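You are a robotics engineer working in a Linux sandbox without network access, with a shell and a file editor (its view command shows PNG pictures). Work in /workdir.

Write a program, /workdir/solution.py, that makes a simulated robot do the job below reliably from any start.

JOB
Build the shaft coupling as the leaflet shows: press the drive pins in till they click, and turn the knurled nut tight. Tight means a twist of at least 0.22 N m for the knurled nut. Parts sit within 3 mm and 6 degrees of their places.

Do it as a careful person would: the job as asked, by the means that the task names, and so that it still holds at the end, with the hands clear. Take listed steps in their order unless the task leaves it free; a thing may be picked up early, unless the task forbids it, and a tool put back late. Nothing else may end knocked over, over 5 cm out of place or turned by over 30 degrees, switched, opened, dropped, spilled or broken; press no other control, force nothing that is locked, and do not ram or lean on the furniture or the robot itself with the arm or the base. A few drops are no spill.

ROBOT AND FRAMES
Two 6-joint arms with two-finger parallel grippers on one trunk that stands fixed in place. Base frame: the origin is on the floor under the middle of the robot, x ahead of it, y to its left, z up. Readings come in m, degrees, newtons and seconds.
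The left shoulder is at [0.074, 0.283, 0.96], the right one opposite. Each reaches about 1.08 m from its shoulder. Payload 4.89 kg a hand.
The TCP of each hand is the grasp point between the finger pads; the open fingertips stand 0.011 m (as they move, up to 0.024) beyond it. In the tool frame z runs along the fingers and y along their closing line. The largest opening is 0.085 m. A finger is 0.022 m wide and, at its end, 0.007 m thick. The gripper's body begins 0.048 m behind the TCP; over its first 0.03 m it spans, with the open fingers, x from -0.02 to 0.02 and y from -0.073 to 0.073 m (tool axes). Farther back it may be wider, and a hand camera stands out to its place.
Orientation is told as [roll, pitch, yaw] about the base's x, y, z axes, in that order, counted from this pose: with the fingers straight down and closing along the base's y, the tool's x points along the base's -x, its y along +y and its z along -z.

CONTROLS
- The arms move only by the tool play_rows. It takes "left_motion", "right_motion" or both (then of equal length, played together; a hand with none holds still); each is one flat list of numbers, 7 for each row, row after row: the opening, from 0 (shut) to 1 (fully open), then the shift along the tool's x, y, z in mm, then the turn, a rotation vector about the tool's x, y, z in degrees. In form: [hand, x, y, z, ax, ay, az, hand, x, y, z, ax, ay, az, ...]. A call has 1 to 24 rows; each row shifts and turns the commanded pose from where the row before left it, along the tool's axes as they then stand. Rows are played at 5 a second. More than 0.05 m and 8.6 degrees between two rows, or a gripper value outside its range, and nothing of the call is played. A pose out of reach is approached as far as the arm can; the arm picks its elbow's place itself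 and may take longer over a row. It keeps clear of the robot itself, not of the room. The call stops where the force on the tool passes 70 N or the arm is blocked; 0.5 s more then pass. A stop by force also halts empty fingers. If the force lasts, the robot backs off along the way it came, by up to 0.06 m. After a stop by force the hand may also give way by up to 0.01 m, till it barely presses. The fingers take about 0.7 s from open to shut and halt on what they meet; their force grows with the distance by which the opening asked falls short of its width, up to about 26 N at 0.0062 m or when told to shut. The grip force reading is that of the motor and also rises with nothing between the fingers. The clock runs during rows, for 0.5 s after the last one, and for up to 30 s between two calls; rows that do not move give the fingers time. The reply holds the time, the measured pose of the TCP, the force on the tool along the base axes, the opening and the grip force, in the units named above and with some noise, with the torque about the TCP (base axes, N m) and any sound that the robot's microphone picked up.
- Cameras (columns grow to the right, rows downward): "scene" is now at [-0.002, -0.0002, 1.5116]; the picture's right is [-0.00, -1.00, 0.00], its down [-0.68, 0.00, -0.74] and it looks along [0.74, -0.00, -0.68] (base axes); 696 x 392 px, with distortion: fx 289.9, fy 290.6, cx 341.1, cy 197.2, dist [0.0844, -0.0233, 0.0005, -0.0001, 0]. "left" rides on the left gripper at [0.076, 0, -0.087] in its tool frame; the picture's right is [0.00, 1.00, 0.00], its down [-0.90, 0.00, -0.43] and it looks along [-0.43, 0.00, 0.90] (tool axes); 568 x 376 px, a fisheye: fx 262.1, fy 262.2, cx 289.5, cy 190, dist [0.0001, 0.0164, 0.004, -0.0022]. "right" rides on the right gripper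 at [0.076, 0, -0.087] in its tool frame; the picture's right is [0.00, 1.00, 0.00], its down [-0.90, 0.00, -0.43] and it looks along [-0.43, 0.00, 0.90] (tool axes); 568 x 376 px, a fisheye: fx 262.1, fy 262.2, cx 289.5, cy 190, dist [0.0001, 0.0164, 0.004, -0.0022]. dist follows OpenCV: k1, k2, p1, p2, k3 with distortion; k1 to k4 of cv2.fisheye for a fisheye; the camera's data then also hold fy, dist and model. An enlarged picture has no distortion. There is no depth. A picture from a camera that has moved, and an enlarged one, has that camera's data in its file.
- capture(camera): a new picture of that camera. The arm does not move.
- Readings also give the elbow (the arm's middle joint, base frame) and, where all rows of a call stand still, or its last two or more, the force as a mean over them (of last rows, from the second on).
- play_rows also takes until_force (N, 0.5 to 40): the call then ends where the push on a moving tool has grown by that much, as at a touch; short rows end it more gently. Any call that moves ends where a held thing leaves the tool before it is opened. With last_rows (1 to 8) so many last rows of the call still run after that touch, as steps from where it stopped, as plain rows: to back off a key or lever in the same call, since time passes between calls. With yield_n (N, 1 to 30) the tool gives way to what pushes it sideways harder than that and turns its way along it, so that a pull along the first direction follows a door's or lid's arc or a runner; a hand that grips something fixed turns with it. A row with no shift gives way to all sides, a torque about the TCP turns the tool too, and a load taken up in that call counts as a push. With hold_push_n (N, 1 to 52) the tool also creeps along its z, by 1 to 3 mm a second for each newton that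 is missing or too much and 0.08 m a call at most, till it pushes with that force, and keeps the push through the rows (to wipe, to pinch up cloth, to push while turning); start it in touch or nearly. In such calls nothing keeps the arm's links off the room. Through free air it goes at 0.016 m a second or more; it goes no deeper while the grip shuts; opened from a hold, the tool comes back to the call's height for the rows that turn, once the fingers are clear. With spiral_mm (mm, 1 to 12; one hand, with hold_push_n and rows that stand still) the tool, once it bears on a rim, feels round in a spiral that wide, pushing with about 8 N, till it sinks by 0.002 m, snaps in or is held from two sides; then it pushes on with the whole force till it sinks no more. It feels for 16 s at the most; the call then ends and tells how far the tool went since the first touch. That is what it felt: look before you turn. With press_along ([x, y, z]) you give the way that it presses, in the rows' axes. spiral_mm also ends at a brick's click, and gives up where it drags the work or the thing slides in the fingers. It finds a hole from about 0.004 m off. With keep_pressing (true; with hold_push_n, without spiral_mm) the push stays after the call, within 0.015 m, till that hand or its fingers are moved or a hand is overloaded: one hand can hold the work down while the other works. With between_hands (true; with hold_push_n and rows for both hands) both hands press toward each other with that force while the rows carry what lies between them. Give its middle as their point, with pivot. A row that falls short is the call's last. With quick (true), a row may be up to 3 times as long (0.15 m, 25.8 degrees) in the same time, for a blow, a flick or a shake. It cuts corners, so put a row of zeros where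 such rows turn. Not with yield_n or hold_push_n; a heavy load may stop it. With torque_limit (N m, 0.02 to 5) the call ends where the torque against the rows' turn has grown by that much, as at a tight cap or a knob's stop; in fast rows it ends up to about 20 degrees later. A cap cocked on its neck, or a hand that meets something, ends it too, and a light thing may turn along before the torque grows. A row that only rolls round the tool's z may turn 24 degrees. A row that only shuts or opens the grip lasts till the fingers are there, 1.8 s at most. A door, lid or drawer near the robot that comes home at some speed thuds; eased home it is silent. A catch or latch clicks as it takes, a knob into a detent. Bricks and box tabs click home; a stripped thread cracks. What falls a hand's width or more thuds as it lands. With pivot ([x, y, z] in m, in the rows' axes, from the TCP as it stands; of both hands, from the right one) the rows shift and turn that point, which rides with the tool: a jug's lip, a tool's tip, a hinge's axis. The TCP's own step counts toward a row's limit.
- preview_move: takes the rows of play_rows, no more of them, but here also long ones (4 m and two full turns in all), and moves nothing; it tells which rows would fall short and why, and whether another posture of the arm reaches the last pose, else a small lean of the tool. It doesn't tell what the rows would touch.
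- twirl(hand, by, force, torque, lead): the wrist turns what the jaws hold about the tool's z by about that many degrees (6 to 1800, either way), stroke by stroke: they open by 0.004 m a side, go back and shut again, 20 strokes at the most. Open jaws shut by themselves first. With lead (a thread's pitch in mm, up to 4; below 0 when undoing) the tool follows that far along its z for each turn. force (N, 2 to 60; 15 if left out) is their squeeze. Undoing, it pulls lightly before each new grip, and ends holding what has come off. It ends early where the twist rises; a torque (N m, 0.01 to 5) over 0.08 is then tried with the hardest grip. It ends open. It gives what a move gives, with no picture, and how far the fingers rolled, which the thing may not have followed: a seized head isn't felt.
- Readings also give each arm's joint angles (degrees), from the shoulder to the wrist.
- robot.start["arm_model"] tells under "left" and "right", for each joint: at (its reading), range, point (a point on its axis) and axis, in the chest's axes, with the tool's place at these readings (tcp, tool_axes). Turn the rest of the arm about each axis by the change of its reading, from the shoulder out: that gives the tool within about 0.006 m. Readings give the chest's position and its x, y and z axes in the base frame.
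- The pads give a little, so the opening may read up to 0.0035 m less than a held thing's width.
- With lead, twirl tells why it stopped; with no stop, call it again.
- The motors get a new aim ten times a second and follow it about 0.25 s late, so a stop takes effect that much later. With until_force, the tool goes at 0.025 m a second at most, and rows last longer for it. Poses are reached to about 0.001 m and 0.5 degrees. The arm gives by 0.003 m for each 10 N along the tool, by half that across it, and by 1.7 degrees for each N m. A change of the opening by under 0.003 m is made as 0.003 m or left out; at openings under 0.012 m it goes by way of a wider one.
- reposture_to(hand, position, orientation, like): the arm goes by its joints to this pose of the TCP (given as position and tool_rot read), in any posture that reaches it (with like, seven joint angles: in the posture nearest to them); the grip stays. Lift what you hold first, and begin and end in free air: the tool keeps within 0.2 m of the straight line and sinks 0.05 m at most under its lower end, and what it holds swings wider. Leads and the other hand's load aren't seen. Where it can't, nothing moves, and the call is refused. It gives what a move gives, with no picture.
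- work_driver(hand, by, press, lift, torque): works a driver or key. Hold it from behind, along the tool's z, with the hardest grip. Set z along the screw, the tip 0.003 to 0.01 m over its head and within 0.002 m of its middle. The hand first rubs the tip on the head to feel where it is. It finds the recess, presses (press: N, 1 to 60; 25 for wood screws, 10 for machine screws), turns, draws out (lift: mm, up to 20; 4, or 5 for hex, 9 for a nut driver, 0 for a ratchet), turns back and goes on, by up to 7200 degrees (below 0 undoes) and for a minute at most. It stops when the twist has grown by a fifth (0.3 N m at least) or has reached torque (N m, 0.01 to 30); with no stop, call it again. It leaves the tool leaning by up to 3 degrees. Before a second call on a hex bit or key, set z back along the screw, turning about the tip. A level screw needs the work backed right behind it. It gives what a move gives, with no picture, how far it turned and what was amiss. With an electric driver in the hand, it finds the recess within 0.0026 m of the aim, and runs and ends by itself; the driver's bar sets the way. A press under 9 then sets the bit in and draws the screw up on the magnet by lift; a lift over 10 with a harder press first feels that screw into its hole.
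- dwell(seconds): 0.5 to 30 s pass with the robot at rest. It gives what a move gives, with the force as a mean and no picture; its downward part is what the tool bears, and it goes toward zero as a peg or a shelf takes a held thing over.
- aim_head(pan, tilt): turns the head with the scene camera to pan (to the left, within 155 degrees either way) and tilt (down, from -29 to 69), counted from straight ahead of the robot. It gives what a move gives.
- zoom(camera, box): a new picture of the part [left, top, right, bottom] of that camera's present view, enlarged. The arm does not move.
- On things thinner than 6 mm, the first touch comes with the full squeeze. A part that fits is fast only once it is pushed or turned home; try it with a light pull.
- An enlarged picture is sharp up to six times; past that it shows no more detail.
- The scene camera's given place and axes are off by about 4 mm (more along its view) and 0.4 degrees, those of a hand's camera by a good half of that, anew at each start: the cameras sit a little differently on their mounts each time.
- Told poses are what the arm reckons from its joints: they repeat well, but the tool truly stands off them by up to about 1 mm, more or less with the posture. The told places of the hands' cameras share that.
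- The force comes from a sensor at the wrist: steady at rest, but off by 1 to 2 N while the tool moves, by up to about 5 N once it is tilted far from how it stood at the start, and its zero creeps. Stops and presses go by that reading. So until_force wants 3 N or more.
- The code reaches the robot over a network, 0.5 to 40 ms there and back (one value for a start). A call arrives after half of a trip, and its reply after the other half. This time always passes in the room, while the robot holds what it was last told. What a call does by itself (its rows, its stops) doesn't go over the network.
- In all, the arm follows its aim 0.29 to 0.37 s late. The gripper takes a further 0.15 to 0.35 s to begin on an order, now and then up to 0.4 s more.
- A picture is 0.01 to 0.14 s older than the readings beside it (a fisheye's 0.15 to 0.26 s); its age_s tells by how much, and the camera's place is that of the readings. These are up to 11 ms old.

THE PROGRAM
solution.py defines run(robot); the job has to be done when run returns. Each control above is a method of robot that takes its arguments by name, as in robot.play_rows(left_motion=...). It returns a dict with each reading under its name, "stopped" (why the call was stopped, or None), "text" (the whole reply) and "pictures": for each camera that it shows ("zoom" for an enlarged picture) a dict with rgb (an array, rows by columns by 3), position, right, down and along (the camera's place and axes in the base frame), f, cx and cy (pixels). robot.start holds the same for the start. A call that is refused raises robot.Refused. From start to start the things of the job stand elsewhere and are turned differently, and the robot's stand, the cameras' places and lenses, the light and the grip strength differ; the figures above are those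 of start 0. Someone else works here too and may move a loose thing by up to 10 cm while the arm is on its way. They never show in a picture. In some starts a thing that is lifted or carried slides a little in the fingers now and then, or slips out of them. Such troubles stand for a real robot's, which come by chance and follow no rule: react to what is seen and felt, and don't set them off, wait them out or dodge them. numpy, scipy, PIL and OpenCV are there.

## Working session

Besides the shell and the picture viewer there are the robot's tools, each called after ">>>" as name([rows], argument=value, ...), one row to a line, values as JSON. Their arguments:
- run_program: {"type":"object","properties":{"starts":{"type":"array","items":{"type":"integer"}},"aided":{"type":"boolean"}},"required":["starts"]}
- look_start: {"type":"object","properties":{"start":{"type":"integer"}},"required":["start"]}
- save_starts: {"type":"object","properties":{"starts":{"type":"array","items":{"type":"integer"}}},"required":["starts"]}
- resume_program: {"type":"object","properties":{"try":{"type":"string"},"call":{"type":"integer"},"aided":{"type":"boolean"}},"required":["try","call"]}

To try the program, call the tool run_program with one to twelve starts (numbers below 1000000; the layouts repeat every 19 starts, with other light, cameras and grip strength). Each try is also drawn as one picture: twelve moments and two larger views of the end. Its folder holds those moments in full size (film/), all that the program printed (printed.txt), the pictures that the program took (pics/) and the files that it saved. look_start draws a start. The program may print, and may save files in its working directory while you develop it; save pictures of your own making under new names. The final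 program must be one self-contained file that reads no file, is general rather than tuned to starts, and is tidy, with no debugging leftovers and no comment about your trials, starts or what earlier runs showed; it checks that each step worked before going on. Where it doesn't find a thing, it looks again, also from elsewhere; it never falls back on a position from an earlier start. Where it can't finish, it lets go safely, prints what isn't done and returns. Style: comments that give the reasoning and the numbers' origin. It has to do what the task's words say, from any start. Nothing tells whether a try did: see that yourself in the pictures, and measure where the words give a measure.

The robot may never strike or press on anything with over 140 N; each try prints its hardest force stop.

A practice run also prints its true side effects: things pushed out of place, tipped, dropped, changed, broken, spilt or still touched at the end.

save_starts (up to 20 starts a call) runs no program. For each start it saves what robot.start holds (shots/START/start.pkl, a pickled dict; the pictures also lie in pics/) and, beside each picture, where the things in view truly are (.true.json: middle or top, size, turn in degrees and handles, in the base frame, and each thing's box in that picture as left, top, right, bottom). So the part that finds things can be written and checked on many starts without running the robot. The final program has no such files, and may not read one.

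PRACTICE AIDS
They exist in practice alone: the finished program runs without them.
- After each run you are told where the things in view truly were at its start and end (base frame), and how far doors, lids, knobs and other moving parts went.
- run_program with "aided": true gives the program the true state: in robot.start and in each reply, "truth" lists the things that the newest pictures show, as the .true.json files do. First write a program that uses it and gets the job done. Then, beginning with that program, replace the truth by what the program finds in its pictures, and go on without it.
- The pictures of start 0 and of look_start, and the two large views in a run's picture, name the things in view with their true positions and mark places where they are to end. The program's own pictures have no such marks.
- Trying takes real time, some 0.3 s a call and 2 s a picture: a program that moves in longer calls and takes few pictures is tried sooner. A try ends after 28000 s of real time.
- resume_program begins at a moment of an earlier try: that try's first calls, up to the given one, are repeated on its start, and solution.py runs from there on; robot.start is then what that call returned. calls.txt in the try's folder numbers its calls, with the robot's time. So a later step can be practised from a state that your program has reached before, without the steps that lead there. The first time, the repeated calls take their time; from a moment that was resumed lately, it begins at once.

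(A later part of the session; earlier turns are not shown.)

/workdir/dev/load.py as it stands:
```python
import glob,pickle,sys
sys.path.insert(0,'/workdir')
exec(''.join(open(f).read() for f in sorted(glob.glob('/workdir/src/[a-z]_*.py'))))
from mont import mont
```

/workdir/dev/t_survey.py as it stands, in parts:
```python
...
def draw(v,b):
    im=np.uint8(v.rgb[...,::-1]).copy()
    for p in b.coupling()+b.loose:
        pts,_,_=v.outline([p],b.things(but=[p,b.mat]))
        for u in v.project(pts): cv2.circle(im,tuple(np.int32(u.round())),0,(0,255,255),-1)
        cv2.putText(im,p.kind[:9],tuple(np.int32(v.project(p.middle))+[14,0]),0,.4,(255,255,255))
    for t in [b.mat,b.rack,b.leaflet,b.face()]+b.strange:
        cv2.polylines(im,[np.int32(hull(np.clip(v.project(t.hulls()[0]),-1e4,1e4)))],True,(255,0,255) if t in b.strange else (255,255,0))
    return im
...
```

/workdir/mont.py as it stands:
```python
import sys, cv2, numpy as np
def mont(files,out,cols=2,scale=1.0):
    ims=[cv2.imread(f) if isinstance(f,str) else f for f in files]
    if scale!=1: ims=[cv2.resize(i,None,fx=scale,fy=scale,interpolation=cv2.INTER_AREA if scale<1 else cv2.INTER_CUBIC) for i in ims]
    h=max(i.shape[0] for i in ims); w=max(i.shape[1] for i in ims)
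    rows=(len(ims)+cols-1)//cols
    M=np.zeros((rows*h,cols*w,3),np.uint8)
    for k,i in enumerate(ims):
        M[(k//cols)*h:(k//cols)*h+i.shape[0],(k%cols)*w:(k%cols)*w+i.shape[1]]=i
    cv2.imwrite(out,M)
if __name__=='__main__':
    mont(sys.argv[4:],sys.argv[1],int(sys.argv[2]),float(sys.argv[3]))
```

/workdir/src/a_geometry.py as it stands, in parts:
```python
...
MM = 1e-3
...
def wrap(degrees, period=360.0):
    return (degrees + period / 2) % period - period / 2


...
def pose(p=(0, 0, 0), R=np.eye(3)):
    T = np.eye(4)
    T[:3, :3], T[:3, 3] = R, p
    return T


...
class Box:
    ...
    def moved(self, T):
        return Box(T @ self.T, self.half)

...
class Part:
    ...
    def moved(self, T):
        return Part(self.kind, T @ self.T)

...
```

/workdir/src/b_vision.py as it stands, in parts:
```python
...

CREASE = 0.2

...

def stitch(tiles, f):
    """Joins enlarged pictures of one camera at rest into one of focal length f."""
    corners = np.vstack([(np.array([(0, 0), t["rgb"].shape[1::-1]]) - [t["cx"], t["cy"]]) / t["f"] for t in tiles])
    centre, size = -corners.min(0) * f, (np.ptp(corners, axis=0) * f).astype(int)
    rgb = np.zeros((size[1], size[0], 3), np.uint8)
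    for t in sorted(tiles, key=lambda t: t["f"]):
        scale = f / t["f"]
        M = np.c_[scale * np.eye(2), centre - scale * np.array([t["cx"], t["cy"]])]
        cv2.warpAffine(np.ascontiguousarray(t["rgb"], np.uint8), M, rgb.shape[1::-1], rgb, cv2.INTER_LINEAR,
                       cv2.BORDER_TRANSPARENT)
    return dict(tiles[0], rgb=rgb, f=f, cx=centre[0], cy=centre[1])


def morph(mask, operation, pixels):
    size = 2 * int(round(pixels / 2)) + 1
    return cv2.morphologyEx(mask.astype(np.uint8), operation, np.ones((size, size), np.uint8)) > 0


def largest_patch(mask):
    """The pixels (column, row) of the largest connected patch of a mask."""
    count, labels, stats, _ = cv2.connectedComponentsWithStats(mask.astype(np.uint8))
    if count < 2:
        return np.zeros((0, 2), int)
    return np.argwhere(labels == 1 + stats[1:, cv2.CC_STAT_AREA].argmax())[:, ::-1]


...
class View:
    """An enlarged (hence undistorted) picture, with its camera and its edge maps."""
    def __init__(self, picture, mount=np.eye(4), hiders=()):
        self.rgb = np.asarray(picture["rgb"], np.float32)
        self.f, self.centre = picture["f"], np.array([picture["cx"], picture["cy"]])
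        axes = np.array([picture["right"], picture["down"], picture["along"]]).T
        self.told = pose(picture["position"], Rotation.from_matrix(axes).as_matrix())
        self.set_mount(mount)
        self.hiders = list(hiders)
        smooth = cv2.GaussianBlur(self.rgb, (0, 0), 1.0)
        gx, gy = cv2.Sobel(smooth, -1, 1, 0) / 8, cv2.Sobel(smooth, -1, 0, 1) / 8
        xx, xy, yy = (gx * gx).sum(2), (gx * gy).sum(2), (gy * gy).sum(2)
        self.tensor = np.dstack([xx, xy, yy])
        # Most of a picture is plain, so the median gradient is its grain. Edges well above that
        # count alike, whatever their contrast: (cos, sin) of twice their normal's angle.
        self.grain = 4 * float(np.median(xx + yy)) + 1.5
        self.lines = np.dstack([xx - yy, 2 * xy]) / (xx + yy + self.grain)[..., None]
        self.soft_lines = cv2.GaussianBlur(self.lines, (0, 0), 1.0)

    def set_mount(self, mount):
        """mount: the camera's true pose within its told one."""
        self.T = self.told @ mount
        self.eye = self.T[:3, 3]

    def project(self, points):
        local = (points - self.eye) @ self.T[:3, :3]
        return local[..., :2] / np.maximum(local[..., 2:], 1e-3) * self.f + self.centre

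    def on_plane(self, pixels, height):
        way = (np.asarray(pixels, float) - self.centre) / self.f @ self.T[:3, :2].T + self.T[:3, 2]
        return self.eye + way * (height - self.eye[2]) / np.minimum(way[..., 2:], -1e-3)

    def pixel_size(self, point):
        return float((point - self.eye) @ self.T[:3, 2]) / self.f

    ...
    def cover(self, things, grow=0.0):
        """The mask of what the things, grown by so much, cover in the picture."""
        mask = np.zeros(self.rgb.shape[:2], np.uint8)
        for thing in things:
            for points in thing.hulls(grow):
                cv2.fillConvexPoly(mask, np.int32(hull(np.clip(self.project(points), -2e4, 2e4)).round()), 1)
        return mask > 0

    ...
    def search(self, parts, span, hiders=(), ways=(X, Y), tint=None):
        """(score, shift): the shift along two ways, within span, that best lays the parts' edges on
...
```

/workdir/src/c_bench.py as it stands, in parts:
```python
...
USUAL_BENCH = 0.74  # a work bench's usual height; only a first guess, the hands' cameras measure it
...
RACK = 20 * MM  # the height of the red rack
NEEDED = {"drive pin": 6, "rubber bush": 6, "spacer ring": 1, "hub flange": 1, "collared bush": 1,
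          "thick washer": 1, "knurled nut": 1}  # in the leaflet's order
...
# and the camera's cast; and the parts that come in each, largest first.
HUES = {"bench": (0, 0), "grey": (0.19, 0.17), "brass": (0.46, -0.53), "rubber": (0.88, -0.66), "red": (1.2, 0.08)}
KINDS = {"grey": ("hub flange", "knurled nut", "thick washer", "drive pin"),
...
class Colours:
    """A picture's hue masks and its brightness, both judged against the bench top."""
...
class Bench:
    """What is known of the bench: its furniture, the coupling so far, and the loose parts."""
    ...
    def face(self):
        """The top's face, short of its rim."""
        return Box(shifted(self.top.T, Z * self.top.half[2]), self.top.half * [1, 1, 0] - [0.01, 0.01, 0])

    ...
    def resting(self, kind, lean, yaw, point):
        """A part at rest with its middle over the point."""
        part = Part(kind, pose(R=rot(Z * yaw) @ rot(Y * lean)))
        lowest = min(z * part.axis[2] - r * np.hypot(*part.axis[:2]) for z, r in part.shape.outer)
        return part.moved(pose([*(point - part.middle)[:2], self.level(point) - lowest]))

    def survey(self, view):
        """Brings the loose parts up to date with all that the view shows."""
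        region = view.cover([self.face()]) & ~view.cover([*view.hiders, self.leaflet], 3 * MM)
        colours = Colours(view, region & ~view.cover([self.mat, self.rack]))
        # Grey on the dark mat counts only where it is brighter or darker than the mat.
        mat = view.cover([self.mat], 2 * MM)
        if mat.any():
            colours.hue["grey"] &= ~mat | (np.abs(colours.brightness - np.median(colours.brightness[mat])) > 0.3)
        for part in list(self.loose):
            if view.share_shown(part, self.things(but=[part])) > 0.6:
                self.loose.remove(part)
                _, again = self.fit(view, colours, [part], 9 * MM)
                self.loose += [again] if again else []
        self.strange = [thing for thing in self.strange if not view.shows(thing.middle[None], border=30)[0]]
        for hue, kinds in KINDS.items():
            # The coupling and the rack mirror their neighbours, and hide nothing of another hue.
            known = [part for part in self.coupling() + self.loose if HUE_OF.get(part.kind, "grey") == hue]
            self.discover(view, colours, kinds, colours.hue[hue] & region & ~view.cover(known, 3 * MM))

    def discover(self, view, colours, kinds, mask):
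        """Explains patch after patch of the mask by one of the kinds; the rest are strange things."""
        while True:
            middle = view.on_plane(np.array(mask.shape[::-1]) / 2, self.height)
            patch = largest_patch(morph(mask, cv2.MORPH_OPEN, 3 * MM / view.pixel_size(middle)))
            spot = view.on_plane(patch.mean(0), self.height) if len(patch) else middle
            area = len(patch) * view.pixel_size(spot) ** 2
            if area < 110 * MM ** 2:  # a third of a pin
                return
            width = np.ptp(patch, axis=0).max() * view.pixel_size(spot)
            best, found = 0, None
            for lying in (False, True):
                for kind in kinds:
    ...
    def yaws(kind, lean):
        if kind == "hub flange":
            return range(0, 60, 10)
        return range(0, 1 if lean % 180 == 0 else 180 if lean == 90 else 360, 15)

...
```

```bash
cd /workdir && python3 - <<'E'
import cv2,pickle,numpy as np
exec(open('dev/load.py').read())
D=pickle.load(open('runs/009_start18/survey.pkl','rb'))
v=View(stitch(D['tiles'],1300))
c=Colours(v, v.cover([Box(pose([0.8, 0, .74]), [0.2, 0.5, 0])]))
im=cv2.imread('tmp/sv18.png'); a=np.uint8(v.rgb[...,::-1])
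sl=np.s_[540:800,600:1050]
g=np.uint8(c.hue['grey']*255)[sl]
l=v.lines; m=np.uint8(np.clip(np.hypot(l[...,0],l[...,1]),0,1)*255)[sl]
mont([a[sl],im[sl],np.dstack([g]*3),np.dstack([m]*3)],'tmp/a.png',2,2)
print(v.grain)
E
```

```text
3.4459762573242188
```

View /workdir/tmp/a.png

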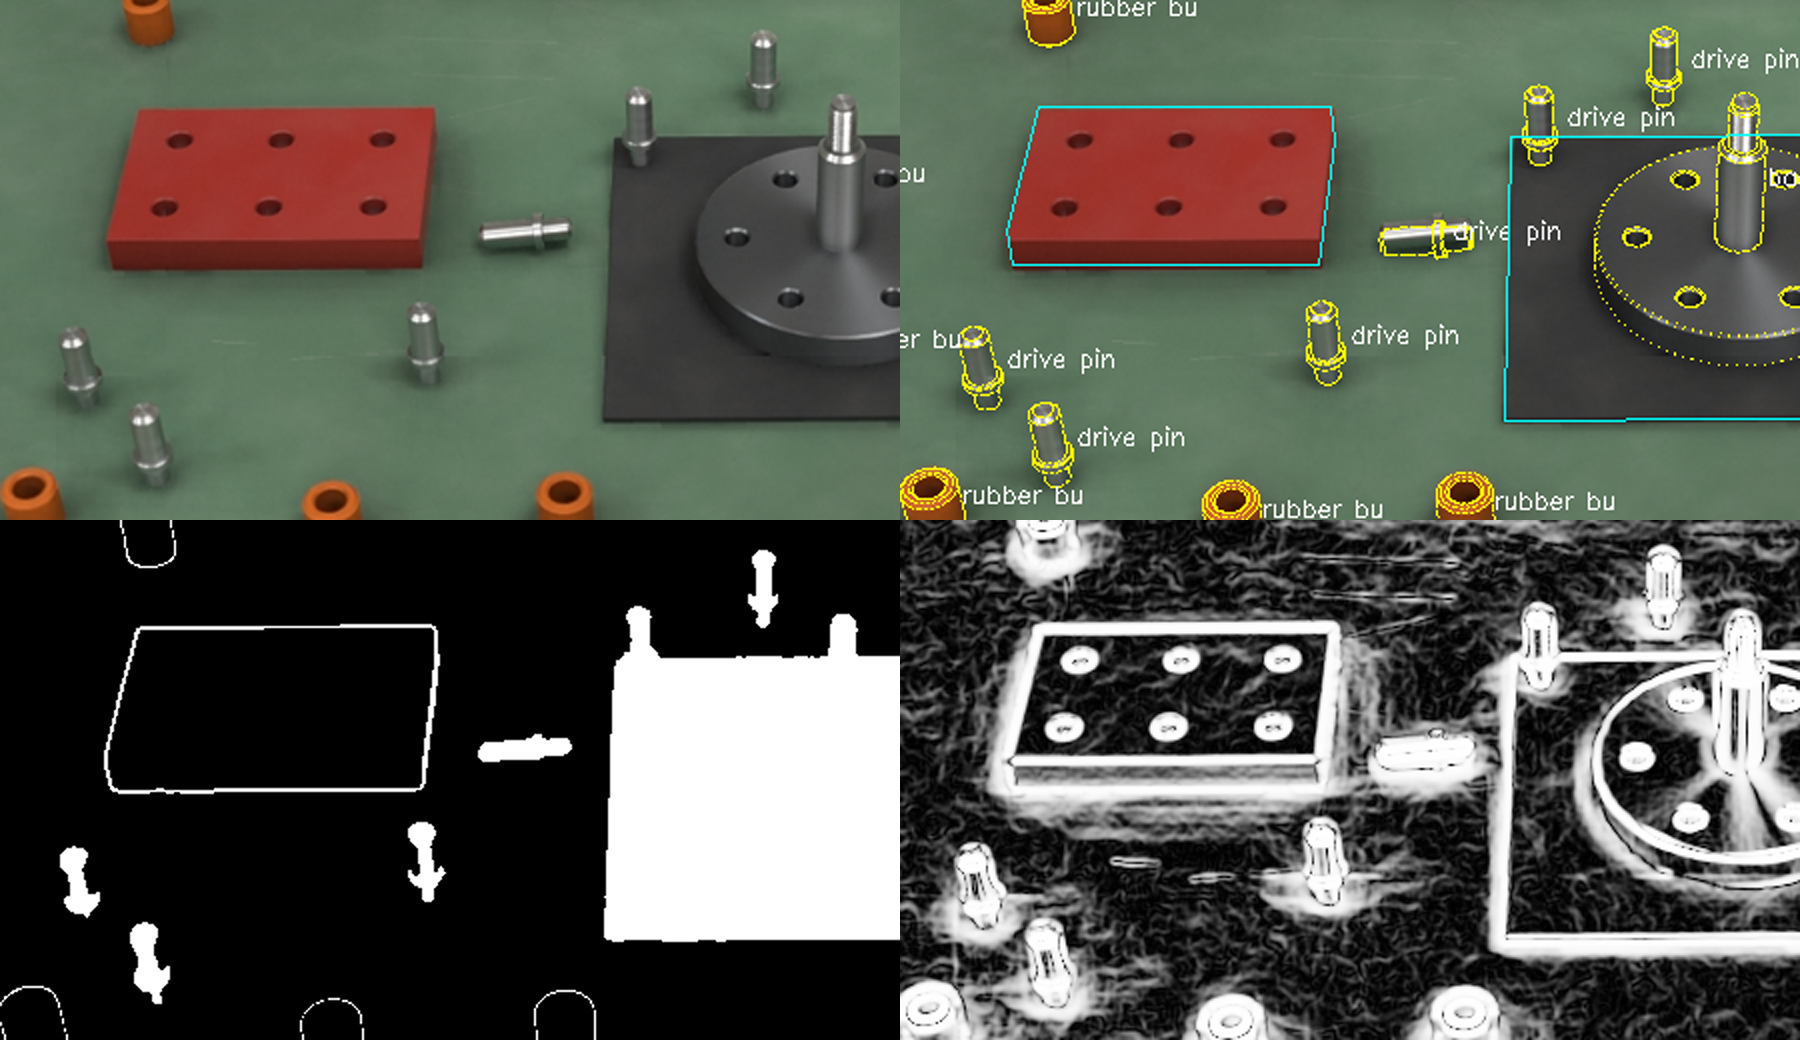

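```bash
cd /workdir && python3 - <<'E'
p='src/b_vision.py'; s=open(p).read()
old=s[s.index("        smooth = cv2.GaussianBlur(self.rgb"):s.index("    def set_mount")]
new='''        # Taking off a wider blur drops the soft shadows and keeps the steps.
        steps = cv2.GaussianBlur(self.rgb, (0, 0), 1.0) - HP * cv2.GaussianBlur(self.rgb, (0, 0), HS)
        steps = steps @ np.float32(CH * np.eye(3) - (CH - 1) / 3)
        gx, gy = cv2.Sobel(steps, -1, 1, 0) / 8, cv2.Sobel(steps, -1, 0, 1) / 8
        xx, xy, yy = (gx * gx).sum(2), (gx * gy).sum(2), (gy * gy).sum(2)
        self.tensor = np.dstack([xx, xy, yy])
        # Most of a picture is plain, so the median gradient is its grain. Edges well above that
        # count alike, whatever their contrast: (cos, sin) of twice their normal's angle.
        self.grain = 4 * float(np.median(xx + yy)) + FLOOR
        self.lines = np.dstack([xx - yy, 2 * xy]) / (xx + yy + self.grain)[..., None]
        self.soft_lines = cv2.GaussianBlur(self.lines, (0, 0), 1.0)

'''
s=s.replace(old,new).replace("CREASE = 0.2","CREASE, HP, HS, CH, FLOOR = 0.2, 0.0, 3.0, 1.0, 1.5")
open(p,'w').write(s)
E
cat > dev/t_edge.py <<'E'
exec(open('dev/load.py').read())
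# margin of the true pin pose over shifted ones, for edge-map variants
data=[]
for n in (3,10,12,15,18):
    D=pickle.load(open(f'runs/009_start{n}/survey.pkl','rb')); P=stitch(D['tiles'],1300); v=View(P); b=Bench(v); b.survey(v)
    off=np.median([min((p.middle-t['centre'] for p in b.loose if p.kind==t['name']),key=np.linalg.norm) for t in D['truth']],0)
    for t in D['truth']:
        if t['name']!='drive pin': continue
        u=v.project(np.array(t['centre'])+off).astype(int); crop=dict(P,rgb=P['rgb'][u[1]-70:u[1]+70,u[0]-70:u[0]+70],cx=P['cx']-u[0]+70,cy=P['cy']-u[1]+70)
        data.append((n,t,crop,b,off))
pickle.dump([(n,t,c,o) for n,t,c,b,o in data],open('tmp/pins.pkl','wb'))
for HP,HS,CH,FLOOR in [(0,3,1,1.5),(0,3,1,15),(0,3,3,15),(0,3,3,50),(0,3,5,50),(.7,4,1,5),(.7,4,3,5),(.7,4,3,20),(1,4,3,10),(1,6,3,20),(.7,4,5,20),(.7,4,5,60)]:
    out=[]
    for n,t,crop,b,off in data:
        v=View(crop); res=[]
        for lean in (0,95.1,180):
            for yaw in b.yaws('drive pin',lean):
                p=b.resting('drive pin',lean,yaw,np.array(t['centre'])+off); p=p.moved(pose(v.on_plane([70,70],p.middle[2])-p.middle))
                s,sh=v.search([p],.012); res.append((s,lean,yaw,sh))
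        ok=lambda r: abs(r[1]-t['tilt'])<5 and (t['tilt']==0 or abs(wrap(r[2]-t['yaw']+90))<16 or 0) and np.linalg.norm(r[3])<.006
        good=max([r[0] for r in res if ok(r)]+[0]); bad=max(r[0] for r in res if not ok(r)); out.append((t['tilt'],good,good-bad))
    o=np.array(out); print((HP,HS,CH,FLOOR),'up',o[o[:,0]==0,1].mean().round(2),o[o[:,0]==0,2].mean().round(3),o[o[:,0]==0,2].min().round(3),'lying',o[o[:,0]>0,1].round(2),o[o[:,0]>0,2].round(2))
E
python3 dev/t_edge.py
```

```text
(0, 3, 1, 1.5) up 0.4 0.08 -0.005 lying [0.36 0.   0.   0.   0.23 0.31] [ 0.   -0.38 -0.4  -0.45 -0.12 -0.07]
(0, 3, 1, 15) up 0.35 0.073 -0.006 lying [0.32 0.   0.   0.   0.   0.29] [-0.01 -0.35 -0.37 -0.39 -0.33 -0.05]
(0, 3, 3, 15) up 0.44 0.115 0.068 lying [0.34 0.   0.   0.   0.24 0.3 ] [-0.02 -0.35 -0.37 -0.38 -0.09 -0.05]
(0, 3, 3, 50) up 0.37 0.096 0.063 lying [0.3  0.   0.   0.   0.2  0.27] [-0.01 -0.31 -0.34 -0.31 -0.09 -0.04]
(0, 3, 5, 50) up 0.44 0.12 0.054 lying [0.33 0.   0.25 0.   0.23 0.28] [-0.01 -0.32 -0.11 -0.33 -0.07 -0.04]
(0.7, 4, 1, 5) up 0.37 0.068 -0.007 lying [0.35 0.   0.27 0.13 0.   0.33] [-0.02 -0.39 -0.12 -0.27 -0.37 -0.  ]
(0.7, 4, 3, 5) up 0.44 0.105 0.051 lying [0.36 0.   0.27 0.   0.   0.33] [-0.   -0.39 -0.11 -0.4  -0.36 -0.03]
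(0.7, 4, 3, 20) up 0.39 0.095 0.053 lying [0.33 0.   0.25 0.   0.   0.3 ] [ 0.01 -0.36 -0.11 -0.33 -0.32 -0.01]
(1, 4, 3, 10) up 0.39 0.082 0.038 lying [0.34 0.   0.26 0.   0.   0.3 ] [ 0.   -0.36 -0.1  -0.37 -0.34 -0.01]
(1, 6, 3, 20) up 0.38 0.087 0.048 lying [0.32 0.   0.25 0.18 0.   0.3 ] [ 0.   -0.36 -0.12 -0.17 -0.33 -0.02]
(0.7, 4, 5, 20) up 0.42 0.115 0.059 lying [0.35 0.   0.26 0.   0.27 0.3 ] [ 0.01 -0.35 -0.1  -0.35 -0.05 -0.03]
(0.7, 4, 5, 60) up 0.36 0.098 0.053 lying [0.3  0.   0.23 0.   0.   0.26] [ 0.02 -0.29 -0.1  -0.28 -0.28 -0.02]
```

```bash
cd /workdir && sed -i 's/= 0.2, 0.0, 3.0, 1.0, 1.5/= 0.2, 0.6, 4.0, 3.5, 12/' src/b_vision.py && python3 dev/t_survey.py && python3 - <<'E'
import cv2,pickle,numpy as np
exec(open('dev/load.py').read())
ims=[];ims2=[]
for n,t,c,o in pickle.load(open('tmp/pins.pkl','rb')):
    if t['tilt']==0: continue
    D=pickle.load(open(f'runs/009_start{n}/survey.pkl','rb')); P=stitch(D['tiles'],1300)
    u=np.int32([P['cx']-c['cx'],P['cy']-c['cy']])
    ims.append(c['rgb'][30:110,30:110,::-1].copy()); ims2.append(cv2.imread(f'tmp/sv{n}.png')[u[1]+30:u[1]+110,u[0]+30:u[0]+110])
mont(ims+ims2,'tmp/a.png',6,4)
E
```

```text
1 t 0.8 2.4 base [0.766 0.007 0.762] -29.8 0.54 mat [174. 198.   4.] [-0.    0.   -0.02] rack [ 83. 133.  20.] leaflet [ 10. 492. 204.] lean 30.4 yaw 0.0 top [0.91 0.01 0.72] [0.69 1.29 0.03]
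  WRONG {'name': 'drive pin', 'centre': [0.882, 0.132, 0.76], 'size': [0.016, 0.016, 0.04], 'yaw': -134.0, 'tilt': 0, 'foot_top_z': [0.74, 0.78]} [0.874 0.075 0.76 ] 0.0
  WRONG {'name': 'drive pin', 'centre': [0.916, -0.041, 0.76], 'size': [0.016, 0.016, 0.04], 'yaw': -143.0, 'tilt': 0, 'foot_top_z': [0.74, 0.78]} [0.874 0.075 0.76 ] 0.0
  WRONG {'name': 'drive pin', 'centre': [0.79, 0.429, 0.76], 'size': [0.016, 0.016, 0.04], 'yaw': -141.0, 'tilt': 0, 'foot_top_z': [0.74, 0.78]} [0.701 0.096 0.764] 0.0
  WRONG {'name': 'drive pin', 'centre': [0.697, 0.254, 0.76], 'size': [0.016, 0.016, 0.04], 'yaw': 94.0, 'tilt': 0, 'foot_top_z': [0.74, 0.78]} [0.701 0.096 0.764] 0.0
  COUNTS {'hub flange': 1, 'knurled nut': 1, 'thick washer': 1, 'drive pin': 2, 'collared bush': 1, 'spacer ring': 1, 'rubber bush': 6} strange [(array([ 1.12, -0.  ]), array([235., 479.])), (array([1.23, 0.61]), array([10., 29.]))] err mean [-19.  -21.6   0.5] max dev [ 69.6 311.6   3.5]
3 t 0.7 3.8 base [ 0.78  -0.06   0.762] -30.0 0.54 mat [201. 177.   4.] [-0.   -0.   -0.02] rack [135.  86.  20.] leaflet [ 10. 431. 310.] lean 29.5 yaw 0.9 top [ 0.93 -0.06  0.72] [0.71 1.31 0.03]
  WRONG {'name': 'drive pin', 'centre': [0.743, 0.297, 0.76], 'size': [0.016, 0.016, 0.04], 'yaw': 174.0, 'tilt': 0, 'foot_top_z': [0.74, 0.78]} [0.913 0.257 0.76 ] 0.0
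  COUNTS {'hub flange': 1, 'knurled nut': 1, 'thick washer': 3, 'drive pin': 5, 'collared bush': 1, 'spacer ring': 1, 'rubber bush': 6} strange [(array([0.75, 0.29]), array([13., 15.]))] err mean [ 10.7 -11.8   0. ] max dev [159.2  28.6   0.5]
5 t 0.6 2.8 base [0.785 0.057 0.762] -29.9 0.58 mat [177. 203.   4.] [ 0.     0.002 -0.02 ] rack [134.  85.  20.] leaflet [ 10. 426. 306.] lean 28.5 yaw -5.6 top [0.94 0.06 0.72] [0.7  1.3  0.03]
  COUNTS {'hub flange': 1, 'knurled nut': 1, 'thick washer': 3, 'drive pin': 6, 'collared bush': 1, 'spacer ring': 1, 'rubber bush': 6} strange [] err mean [5.3 6.5 0. ] max dev [1.2 2.3 0.5]
6 t 0.6 3.3 base [0.868 0.047 0.762] 29.7 0.66 mat [174. 198.   4.] [-0.001 -0.    -0.02 ] rack [ 83. 132.  20.] leaflet [ 10. 423. 306.] lean 29.2 yaw -12.8 top [1.02 0.05 0.72] [1.29 0.69 0.03]
  COUNTS {'hub flange': 1, 'thick washer': 1, 'knurled nut': 3, 'drive pin': 6, 'collared bush': 1, 'spacer ring': 1, 'rubber bush': 6} strange [] err mean [-11.2  -3.6   0. ] max dev [4.2 5.5 0.5]
10 t 0.7 3.3 base [ 0.776 -0.048  0.762] -29.7 0.55 mat [174. 198.   4.] [-0.    0.   -0.02] rack [ 85. 133.  20.] leaflet [ 10. 424. 305.] lean 30.7 yaw 0.0 top [ 0.92 -0.05  0.72] [0.69 1.29 0.03]
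  WRONG {'name': 'drive pin', 'centre': [0.701, 0.241, 0.76], 'size': [0.016, 0.016, 0.04], 'yaw': -131.0, 'tilt': 0, 'foot_top_z': [0.74, 0.78]} [0.821 0.305 0.748] 95.1
  WRONG {'name': 'drive pin', 'centre': [0.726, 0.097, 0.76], 'size': [0.016, 0.016, 0.04], 'yaw': 10.0, 'tilt': 0, 'foot_top_z': [0.74, 0.78]} [0.778 0.09  0.76 ] 0.0
  COUNTS {'hub flange': 1, 'thick washer': 2, 'knurled nut': 1, 'drive pin': 4, 'collared bush': 1, 'spacer ring': 1, 'rubber bush': 6} strange [(array([0.7 , 0.24]), array([15., 14.])), (array([0.73, 0.1 ]), array([12., 18.])), (array([0.75, 0.1 ]), array([18., 11.]))] err mean [ 6.3  4.2 -0.7] max dev [113.3  59.4  11.7]
12 t 0.7 3.2 base [0.835 0.098 0.762] -29.8 0.63 mat [200. 176.   4.] [ 0.   -0.   -0.02] rack [133.  85.  20.] leaflet [ 10. 428. 307.] lean 28.8 yaw 2.4 top [0.99 0.1  0.72] [0.7  1.3  0.03]
  COUNTS {'hub flange': 1, 'thick washer': 2, 'knurled nut': 1, 'drive pin': 6, 'collared bush': 1, 'spacer ring': 1, 'rubber bush': 6} strange [] err mean [ 4.7 -1.9  0.1] max dev [2.3 1.3 0.5]
13 t 0.7 3.2 base [ 0.777 -0.051  0.762] 29.8 0.55 mat [199. 175.   4.] [ 0.    0.   -0.02] rack [134.  86.  20.] leaflet [ 10. 426. 306.] lean 29.3 yaw -2.9 top [ 0.93 -0.05  0.72] [1.3  0.69 0.03]
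  COUNTS {'hub flange': 1, 'knurled nut': 1, 'thick washer': 3, 'drive pin': 6, 'collared bush': 1, 'spacer ring': 1, 'rubber bush': 6} strange [] err mean [-2.2 -0.7  0. ] max dev [2.7 3.2 0.5]
15 t 0.7 2.8 base [ 0.831 -0.003  0.762] 29.7 0.62 mat [176. 200.   4.] [-0.    0.   -0.02] rack [ 85. 134.  20.] leaflet [ 10. 428. 308.] lean 30.6 yaw -0.8 top [ 0.98 -0.    0.72] [1.3  0.7  0.03]
  counts ok strange [] err mean [ 0.8 -2.5  0. ] max dev [2.8 1.4 0.5]
17 t 0.7 2.7 base [ 0.836 -0.051  0.762] -29.4 0.6 mat [178. 201.   4.] [ 0.   -0.   -0.02] rack [ 85. 134.  20.] leaflet [ 10. 431. 310.] lean 30.8 yaw 3.9 top [ 0.99 -0.06  0.72] [0.71 1.31 0.03]
  COUNTS {'hub flange': 1, 'thick washer': 2, 'knurled nut': 1, 'drive pin': 6, 'collared bush': 1, 'spacer ring': 1, 'rubber bush': 6} strange [] err mean [ 4.8 -1.7  0. ] max dev [7.1 5.1 0.5]
18 t 0.5 3.3 base [ 0.836 -0.056  0.762] -29.7 0.62 mat [178. 200.   4.] [-0.    -0.001 -0.02 ] rack [134.  85.  20.] leaflet [ 10. 430. 309.] lean 30.0 yaw 1.5 top [ 0.99 -0.06  0.72] [0.71 1.31 0.03]
  COUNTS {'hub flange': 1, 'thick washer': 2, 'knurled nut': 1, 'drive pin': 6, 'collared bush': 1, 'spacer ring': 1, 'rubber bush': 6} strange [] err mean [ 4.4 -6.2  0.1] max dev [5.4 1.6 0.5]
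```

View /workdir/tmp/a.png

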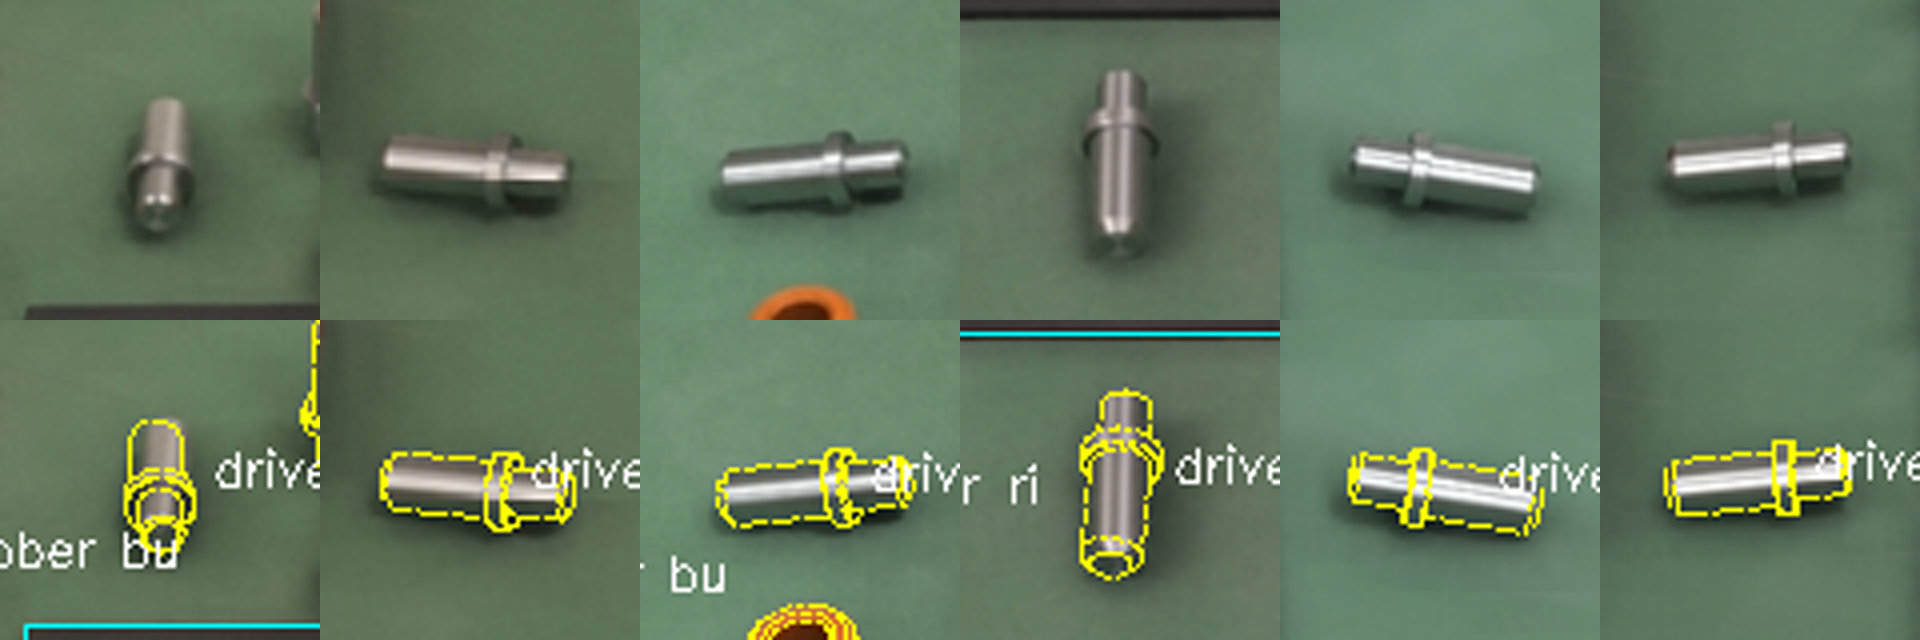

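View /workdir/tmp/sv1.png

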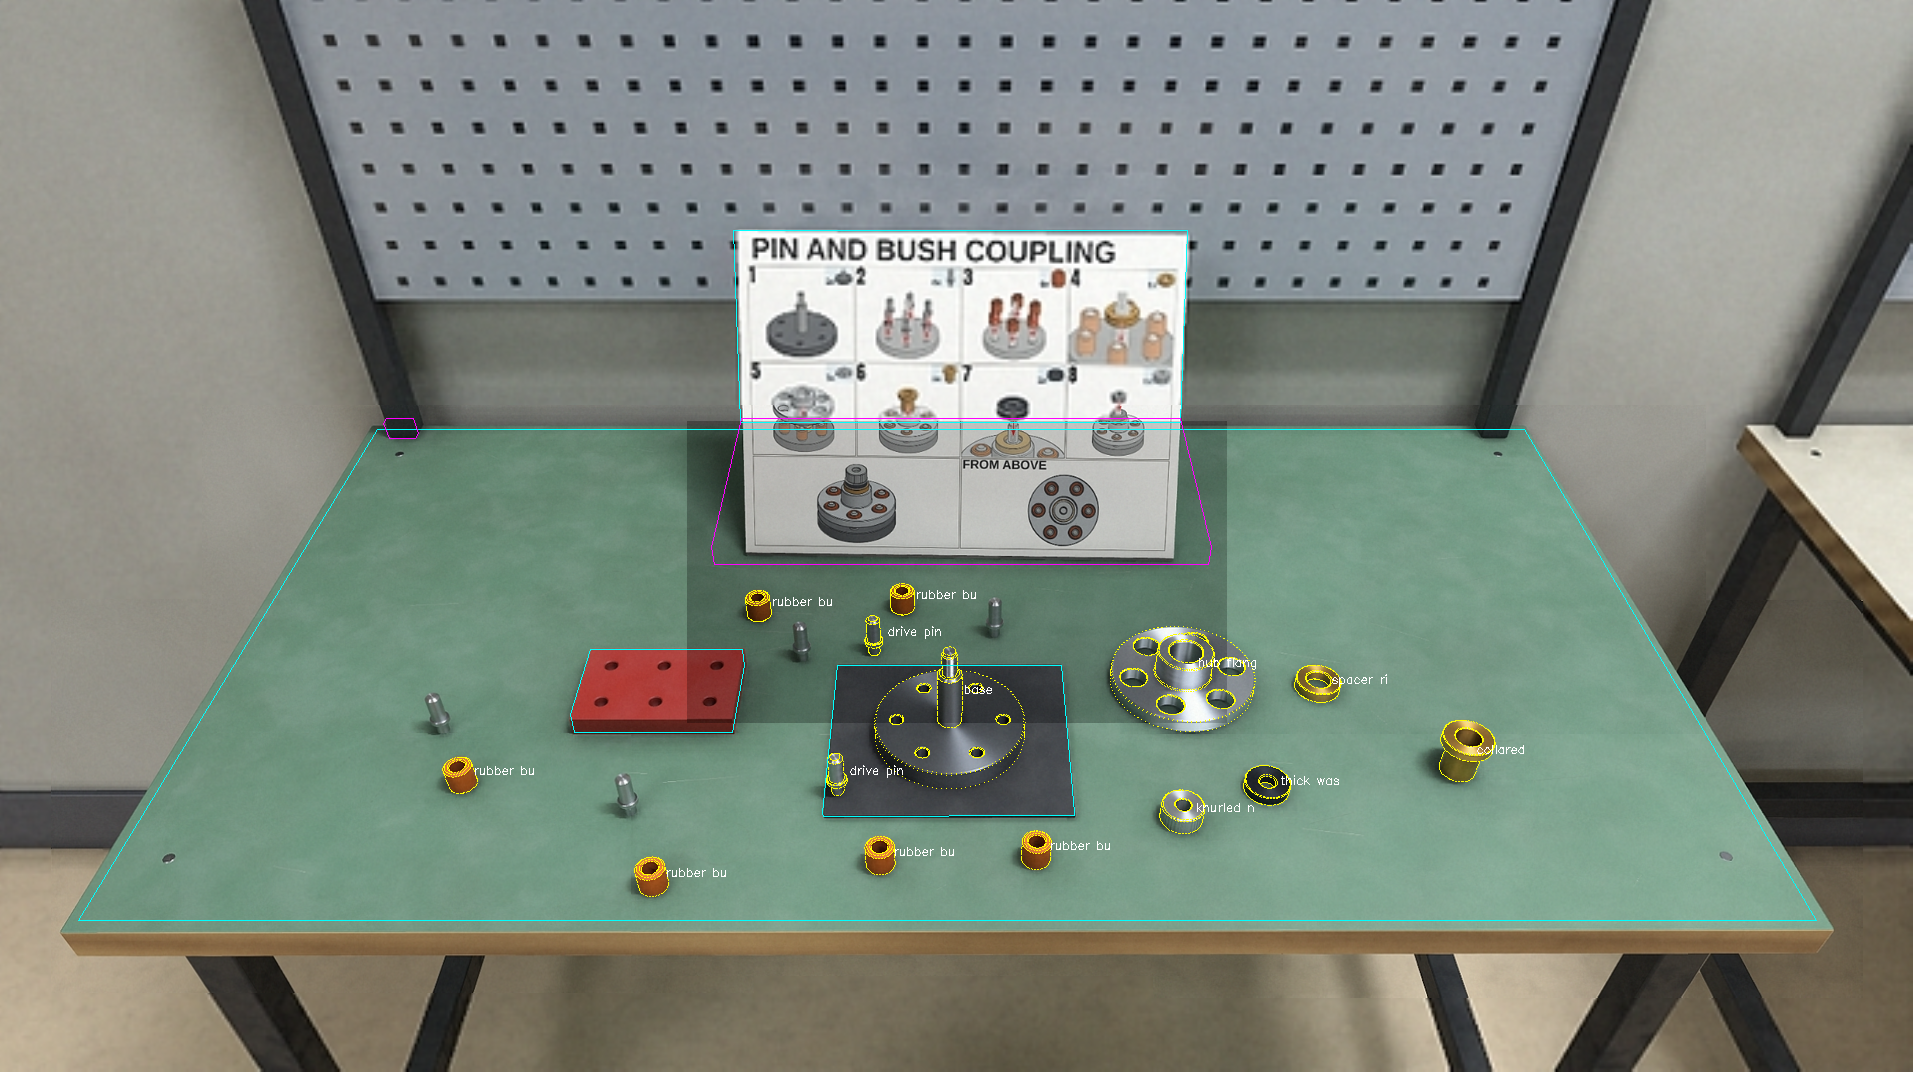

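```bash
cd /workdir && python3 - <<'E'
p='src/b_vision.py'; s=open(p).read()
old=s[s.index('def stitch'):s.index('def morph')]
new='''def stitch(overview, tiles, f):
    """Lays enlarged pictures of a camera at rest into its overview, at focal length f. Each was
    exposed by itself, so each is brought to the overview's brightness."""
    centre = np.array([overview["cx"], overview["cy"]]) * f / overview["f"]
    size = tuple(int(n * f / overview["f"]) for n in overview["rgb"].shape[1::-1])

    def spread(picture):
        scale = f / picture["f"]
        M = np.c_[scale * np.eye(2), centre - scale * np.array([picture["cx"], picture["cy"]])]
        return cv2.warpAffine(np.float32(picture["rgb"]), M, size, borderValue=(np.nan,) * 3)

    rgb = whole = np.nan_to_num(spread(overview))
    for tile in map(spread, tiles):
        gain = np.nanmedian(((whole + 1) / (tile + 1))[::5, ::5], axis=(0, 1))
        rgb = np.where(np.isnan(tile), rgb, tile * gain)
    return dict(overview, rgb=rgb, f=f, cx=centre[0], cy=centre[1])


'''
s=s.replace(old,new); open(p,'w').write(s)
p='src/c_bench.py'; s=open(p).read()
s=s.replace('"grey": (0.19, 0.17)','"grey": (0.15, 0.13)')
s=s.replace('''        region = view.cover([self.face()]) & ~view''','''        region = view.cover([self.face()]) & view.cover([WITHIN_REACH]) & ~view''')
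s=s.replace('''NEEDED = {''','''WITHIN_REACH = Box(pose([0.7, 0, USUAL_BENCH]), [0.45, 0.9, 0])  # shoulders at x = 0.07, arms 1.08 m long
NEEDED = {''')
s=s.replace('''            patch = largest_patch(morph(mask, cv2.MORPH_OPEN, 3 * MM / view.pixel_size(middle)))''','''            patch = largest_patch(morph(morph(mask, cv2.MORPH_OPEN, 2.5 * MM / view.pixel_size(middle)), cv2.MORPH_CLOSE, 6 * MM / view.pixel_size(middle)))''')
open(p,'w').write(s)
E
sed -i "s/stitch(D\['tiles'\],1300)/stitch(D['tiles'][0],D['tiles'][1:],1300)/; s/np.uint8(v.rgb\[...,::-1\]).copy()/np.uint8(np.clip(v.rgb[...,::-1],0,255)).copy()/" dev/t_survey.py; python3 dev/t_survey.py | cut -c1-260
```

```text
1 t 1.2 3.7 base [0.766 0.007 0.762] -29.8 0.58 mat [174. 198.   4.] [-0.    0.   -0.02] rack [ 83. 133.  20.] leaflet [ 10. 423. 303.] lean 30.3 yaw -1.4 top [0.91 0.01 0.72] [0.69 1.29 0.03]
  counts ok strange [(array([0.82, 0.19]), array([92.,  4.]))] err mean [-14.7   6.8   0. ] max dev [2.9 4.4 0.5]
3 t 0.9 3.4 base [ 0.78  -0.06   0.762] -30.0 0.54 mat [202. 178.   4.] [-0.001  0.    -0.02 ] rack [135.  86.  20.] leaflet [ 10. 430. 310.] lean 29.2 yaw 0.9 top [ 0.93 -0.06  0.72] [0.71 1.31 0.03]
  counts ok strange [(array([0.83, 0.12]), array([91.,  3.])), (array([0.78, 0.2 ]), array([52.,  2.]))] err mean [ 0.  -9.8  0. ] max dev [2.1 2.6 0.5]
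5 t 0.9 2.2 base [0.785 0.057 0.762] -29.9 0.58 mat [204. 177.   4.] [-0.     0.002 -0.02 ] rack [134.  85.  20.] leaflet [ 10. 426. 306.] lean 28.4 yaw -5.6 top [0.94 0.06 0.72] [0.7  1.3  0.03]
  counts ok strange [(array([0.84, 0.24]), array([86.,  4.]))] err mean [5.3 6.6 0. ] max dev [1.2 2.3 0.5]
6 t 1.0 2.2 base [0.868 0.047 0.762] 29.7 0.65 mat [174. 198.   4.] [-0.001 -0.    -0.02 ] rack [ 83. 132.  20.] leaflet [ 10. 423. 432.] lean 29.4 yaw -12.7 top [1.01 0.05 0.72] [1.29 0.69 0.03]
  COUNTS {'hub flange': 1, 'thick washer': 1, 'knurled nut': 2, 'drive pin': 6, 'collared bush': 1, 'spacer ring': 1, 'rubber bush': 6} strange [(array([0.92, 0.23]), array([91.,  5.]))] err mean [-11.2  -3.6   0. ] max dev [3.9 5.5 0.5]
10 t 0.9 2.2 base [ 0.776 -0.048  0.762] -29.7 0.55 mat [175. 199.   4.] [-0.001  0.    -0.02 ] rack [ 84. 133.  20.] leaflet [ 10. 424. 305.] lean 30.7 yaw 0.0 top [ 0.92 -0.05  0.72] [0.69 1.29 0.03]
  counts ok strange [] err mean [-5.1  0.6  0.1] max dev [3.1 4.1 0.5]
12 t 0.9 3.0 base [0.835 0.098 0.762] -29.8 0.63 mat [201. 177.   4.] [-0.    0.   -0.02] rack [133.  85.  20.] leaflet [ 10. 428. 307.] lean 28.8 yaw 2.4 top [0.99 0.1  0.72] [0.7  1.3  0.03]
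  counts ok strange [(array([0.89, 0.28]), array([93.,  6.]))] err mean [ 4.7 -1.9  0.1] max dev [2.3 1.3 0.5]
13 t 0.8 3.2 base [ 0.777 -0.051  0.762] 29.8 0.56 mat [199. 176.   4.] [-0.    0.   -0.02] rack [134.  86.  20.] leaflet [ 10. 426. 306.] lean 29.3 yaw -2.9 top [ 0.92 -0.05  0.72] [1.29 0.69 0.03]
  counts ok strange [(array([0.83, 0.13]), array([ 3., 78.]))] err mean [-2.2 -0.7  0. ] max dev [2.7 3.2 0.5]
15 t 0.8 2.3 base [ 0.831 -0.003  0.762] 29.7 0.62 mat [176. 200.   4.] [-0.    0.   -0.02] rack [ 85. 134.  20.] leaflet [ 10. 428. 308.] lean 30.6 yaw -0.8 top [ 0.98 -0.    0.72] [1.3  0.7  0.03]
  counts ok strange [(array([0.88, 0.18]), array([95.,  4.]))] err mean [ 0.9 -2.5  0. ] max dev [2.8 1.4 0.5]
17 t 0.8 2.3 base [ 0.836 -0.051  0.762] -29.4 0.6 mat [178. 202.   4.] [-0.    0.   -0.02] rack [ 85. 134.  20.] leaflet [ 10. 431. 310.] lean 30.7 yaw 3.9 top [ 0.99 -0.06  0.72] [0.71 1.31 0.03]
  counts ok strange [(array([0.88, 0.13]), array([84.,  3.]))] err mean [ 4.8 -1.7  0. ] max dev [7.1 5.1 0.5]
18 t 0.8 2.8 base [ 0.836 -0.056  0.762] -29.7 0.62 mat [179. 200.   4.] [-0.   -0.   -0.02] rack [134.  85.  20.] leaflet [ 10. 430. 309.] lean 30.0 yaw 1.5 top [ 0.99 -0.06  0.72] [0.71 1.31 0.03]
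  counts ok strange [(array([0.89, 0.13]), array([86.,  3.]))] err mean [ 4.4 -6.2  0.1] max dev [5.4 1.6 0.5]
```

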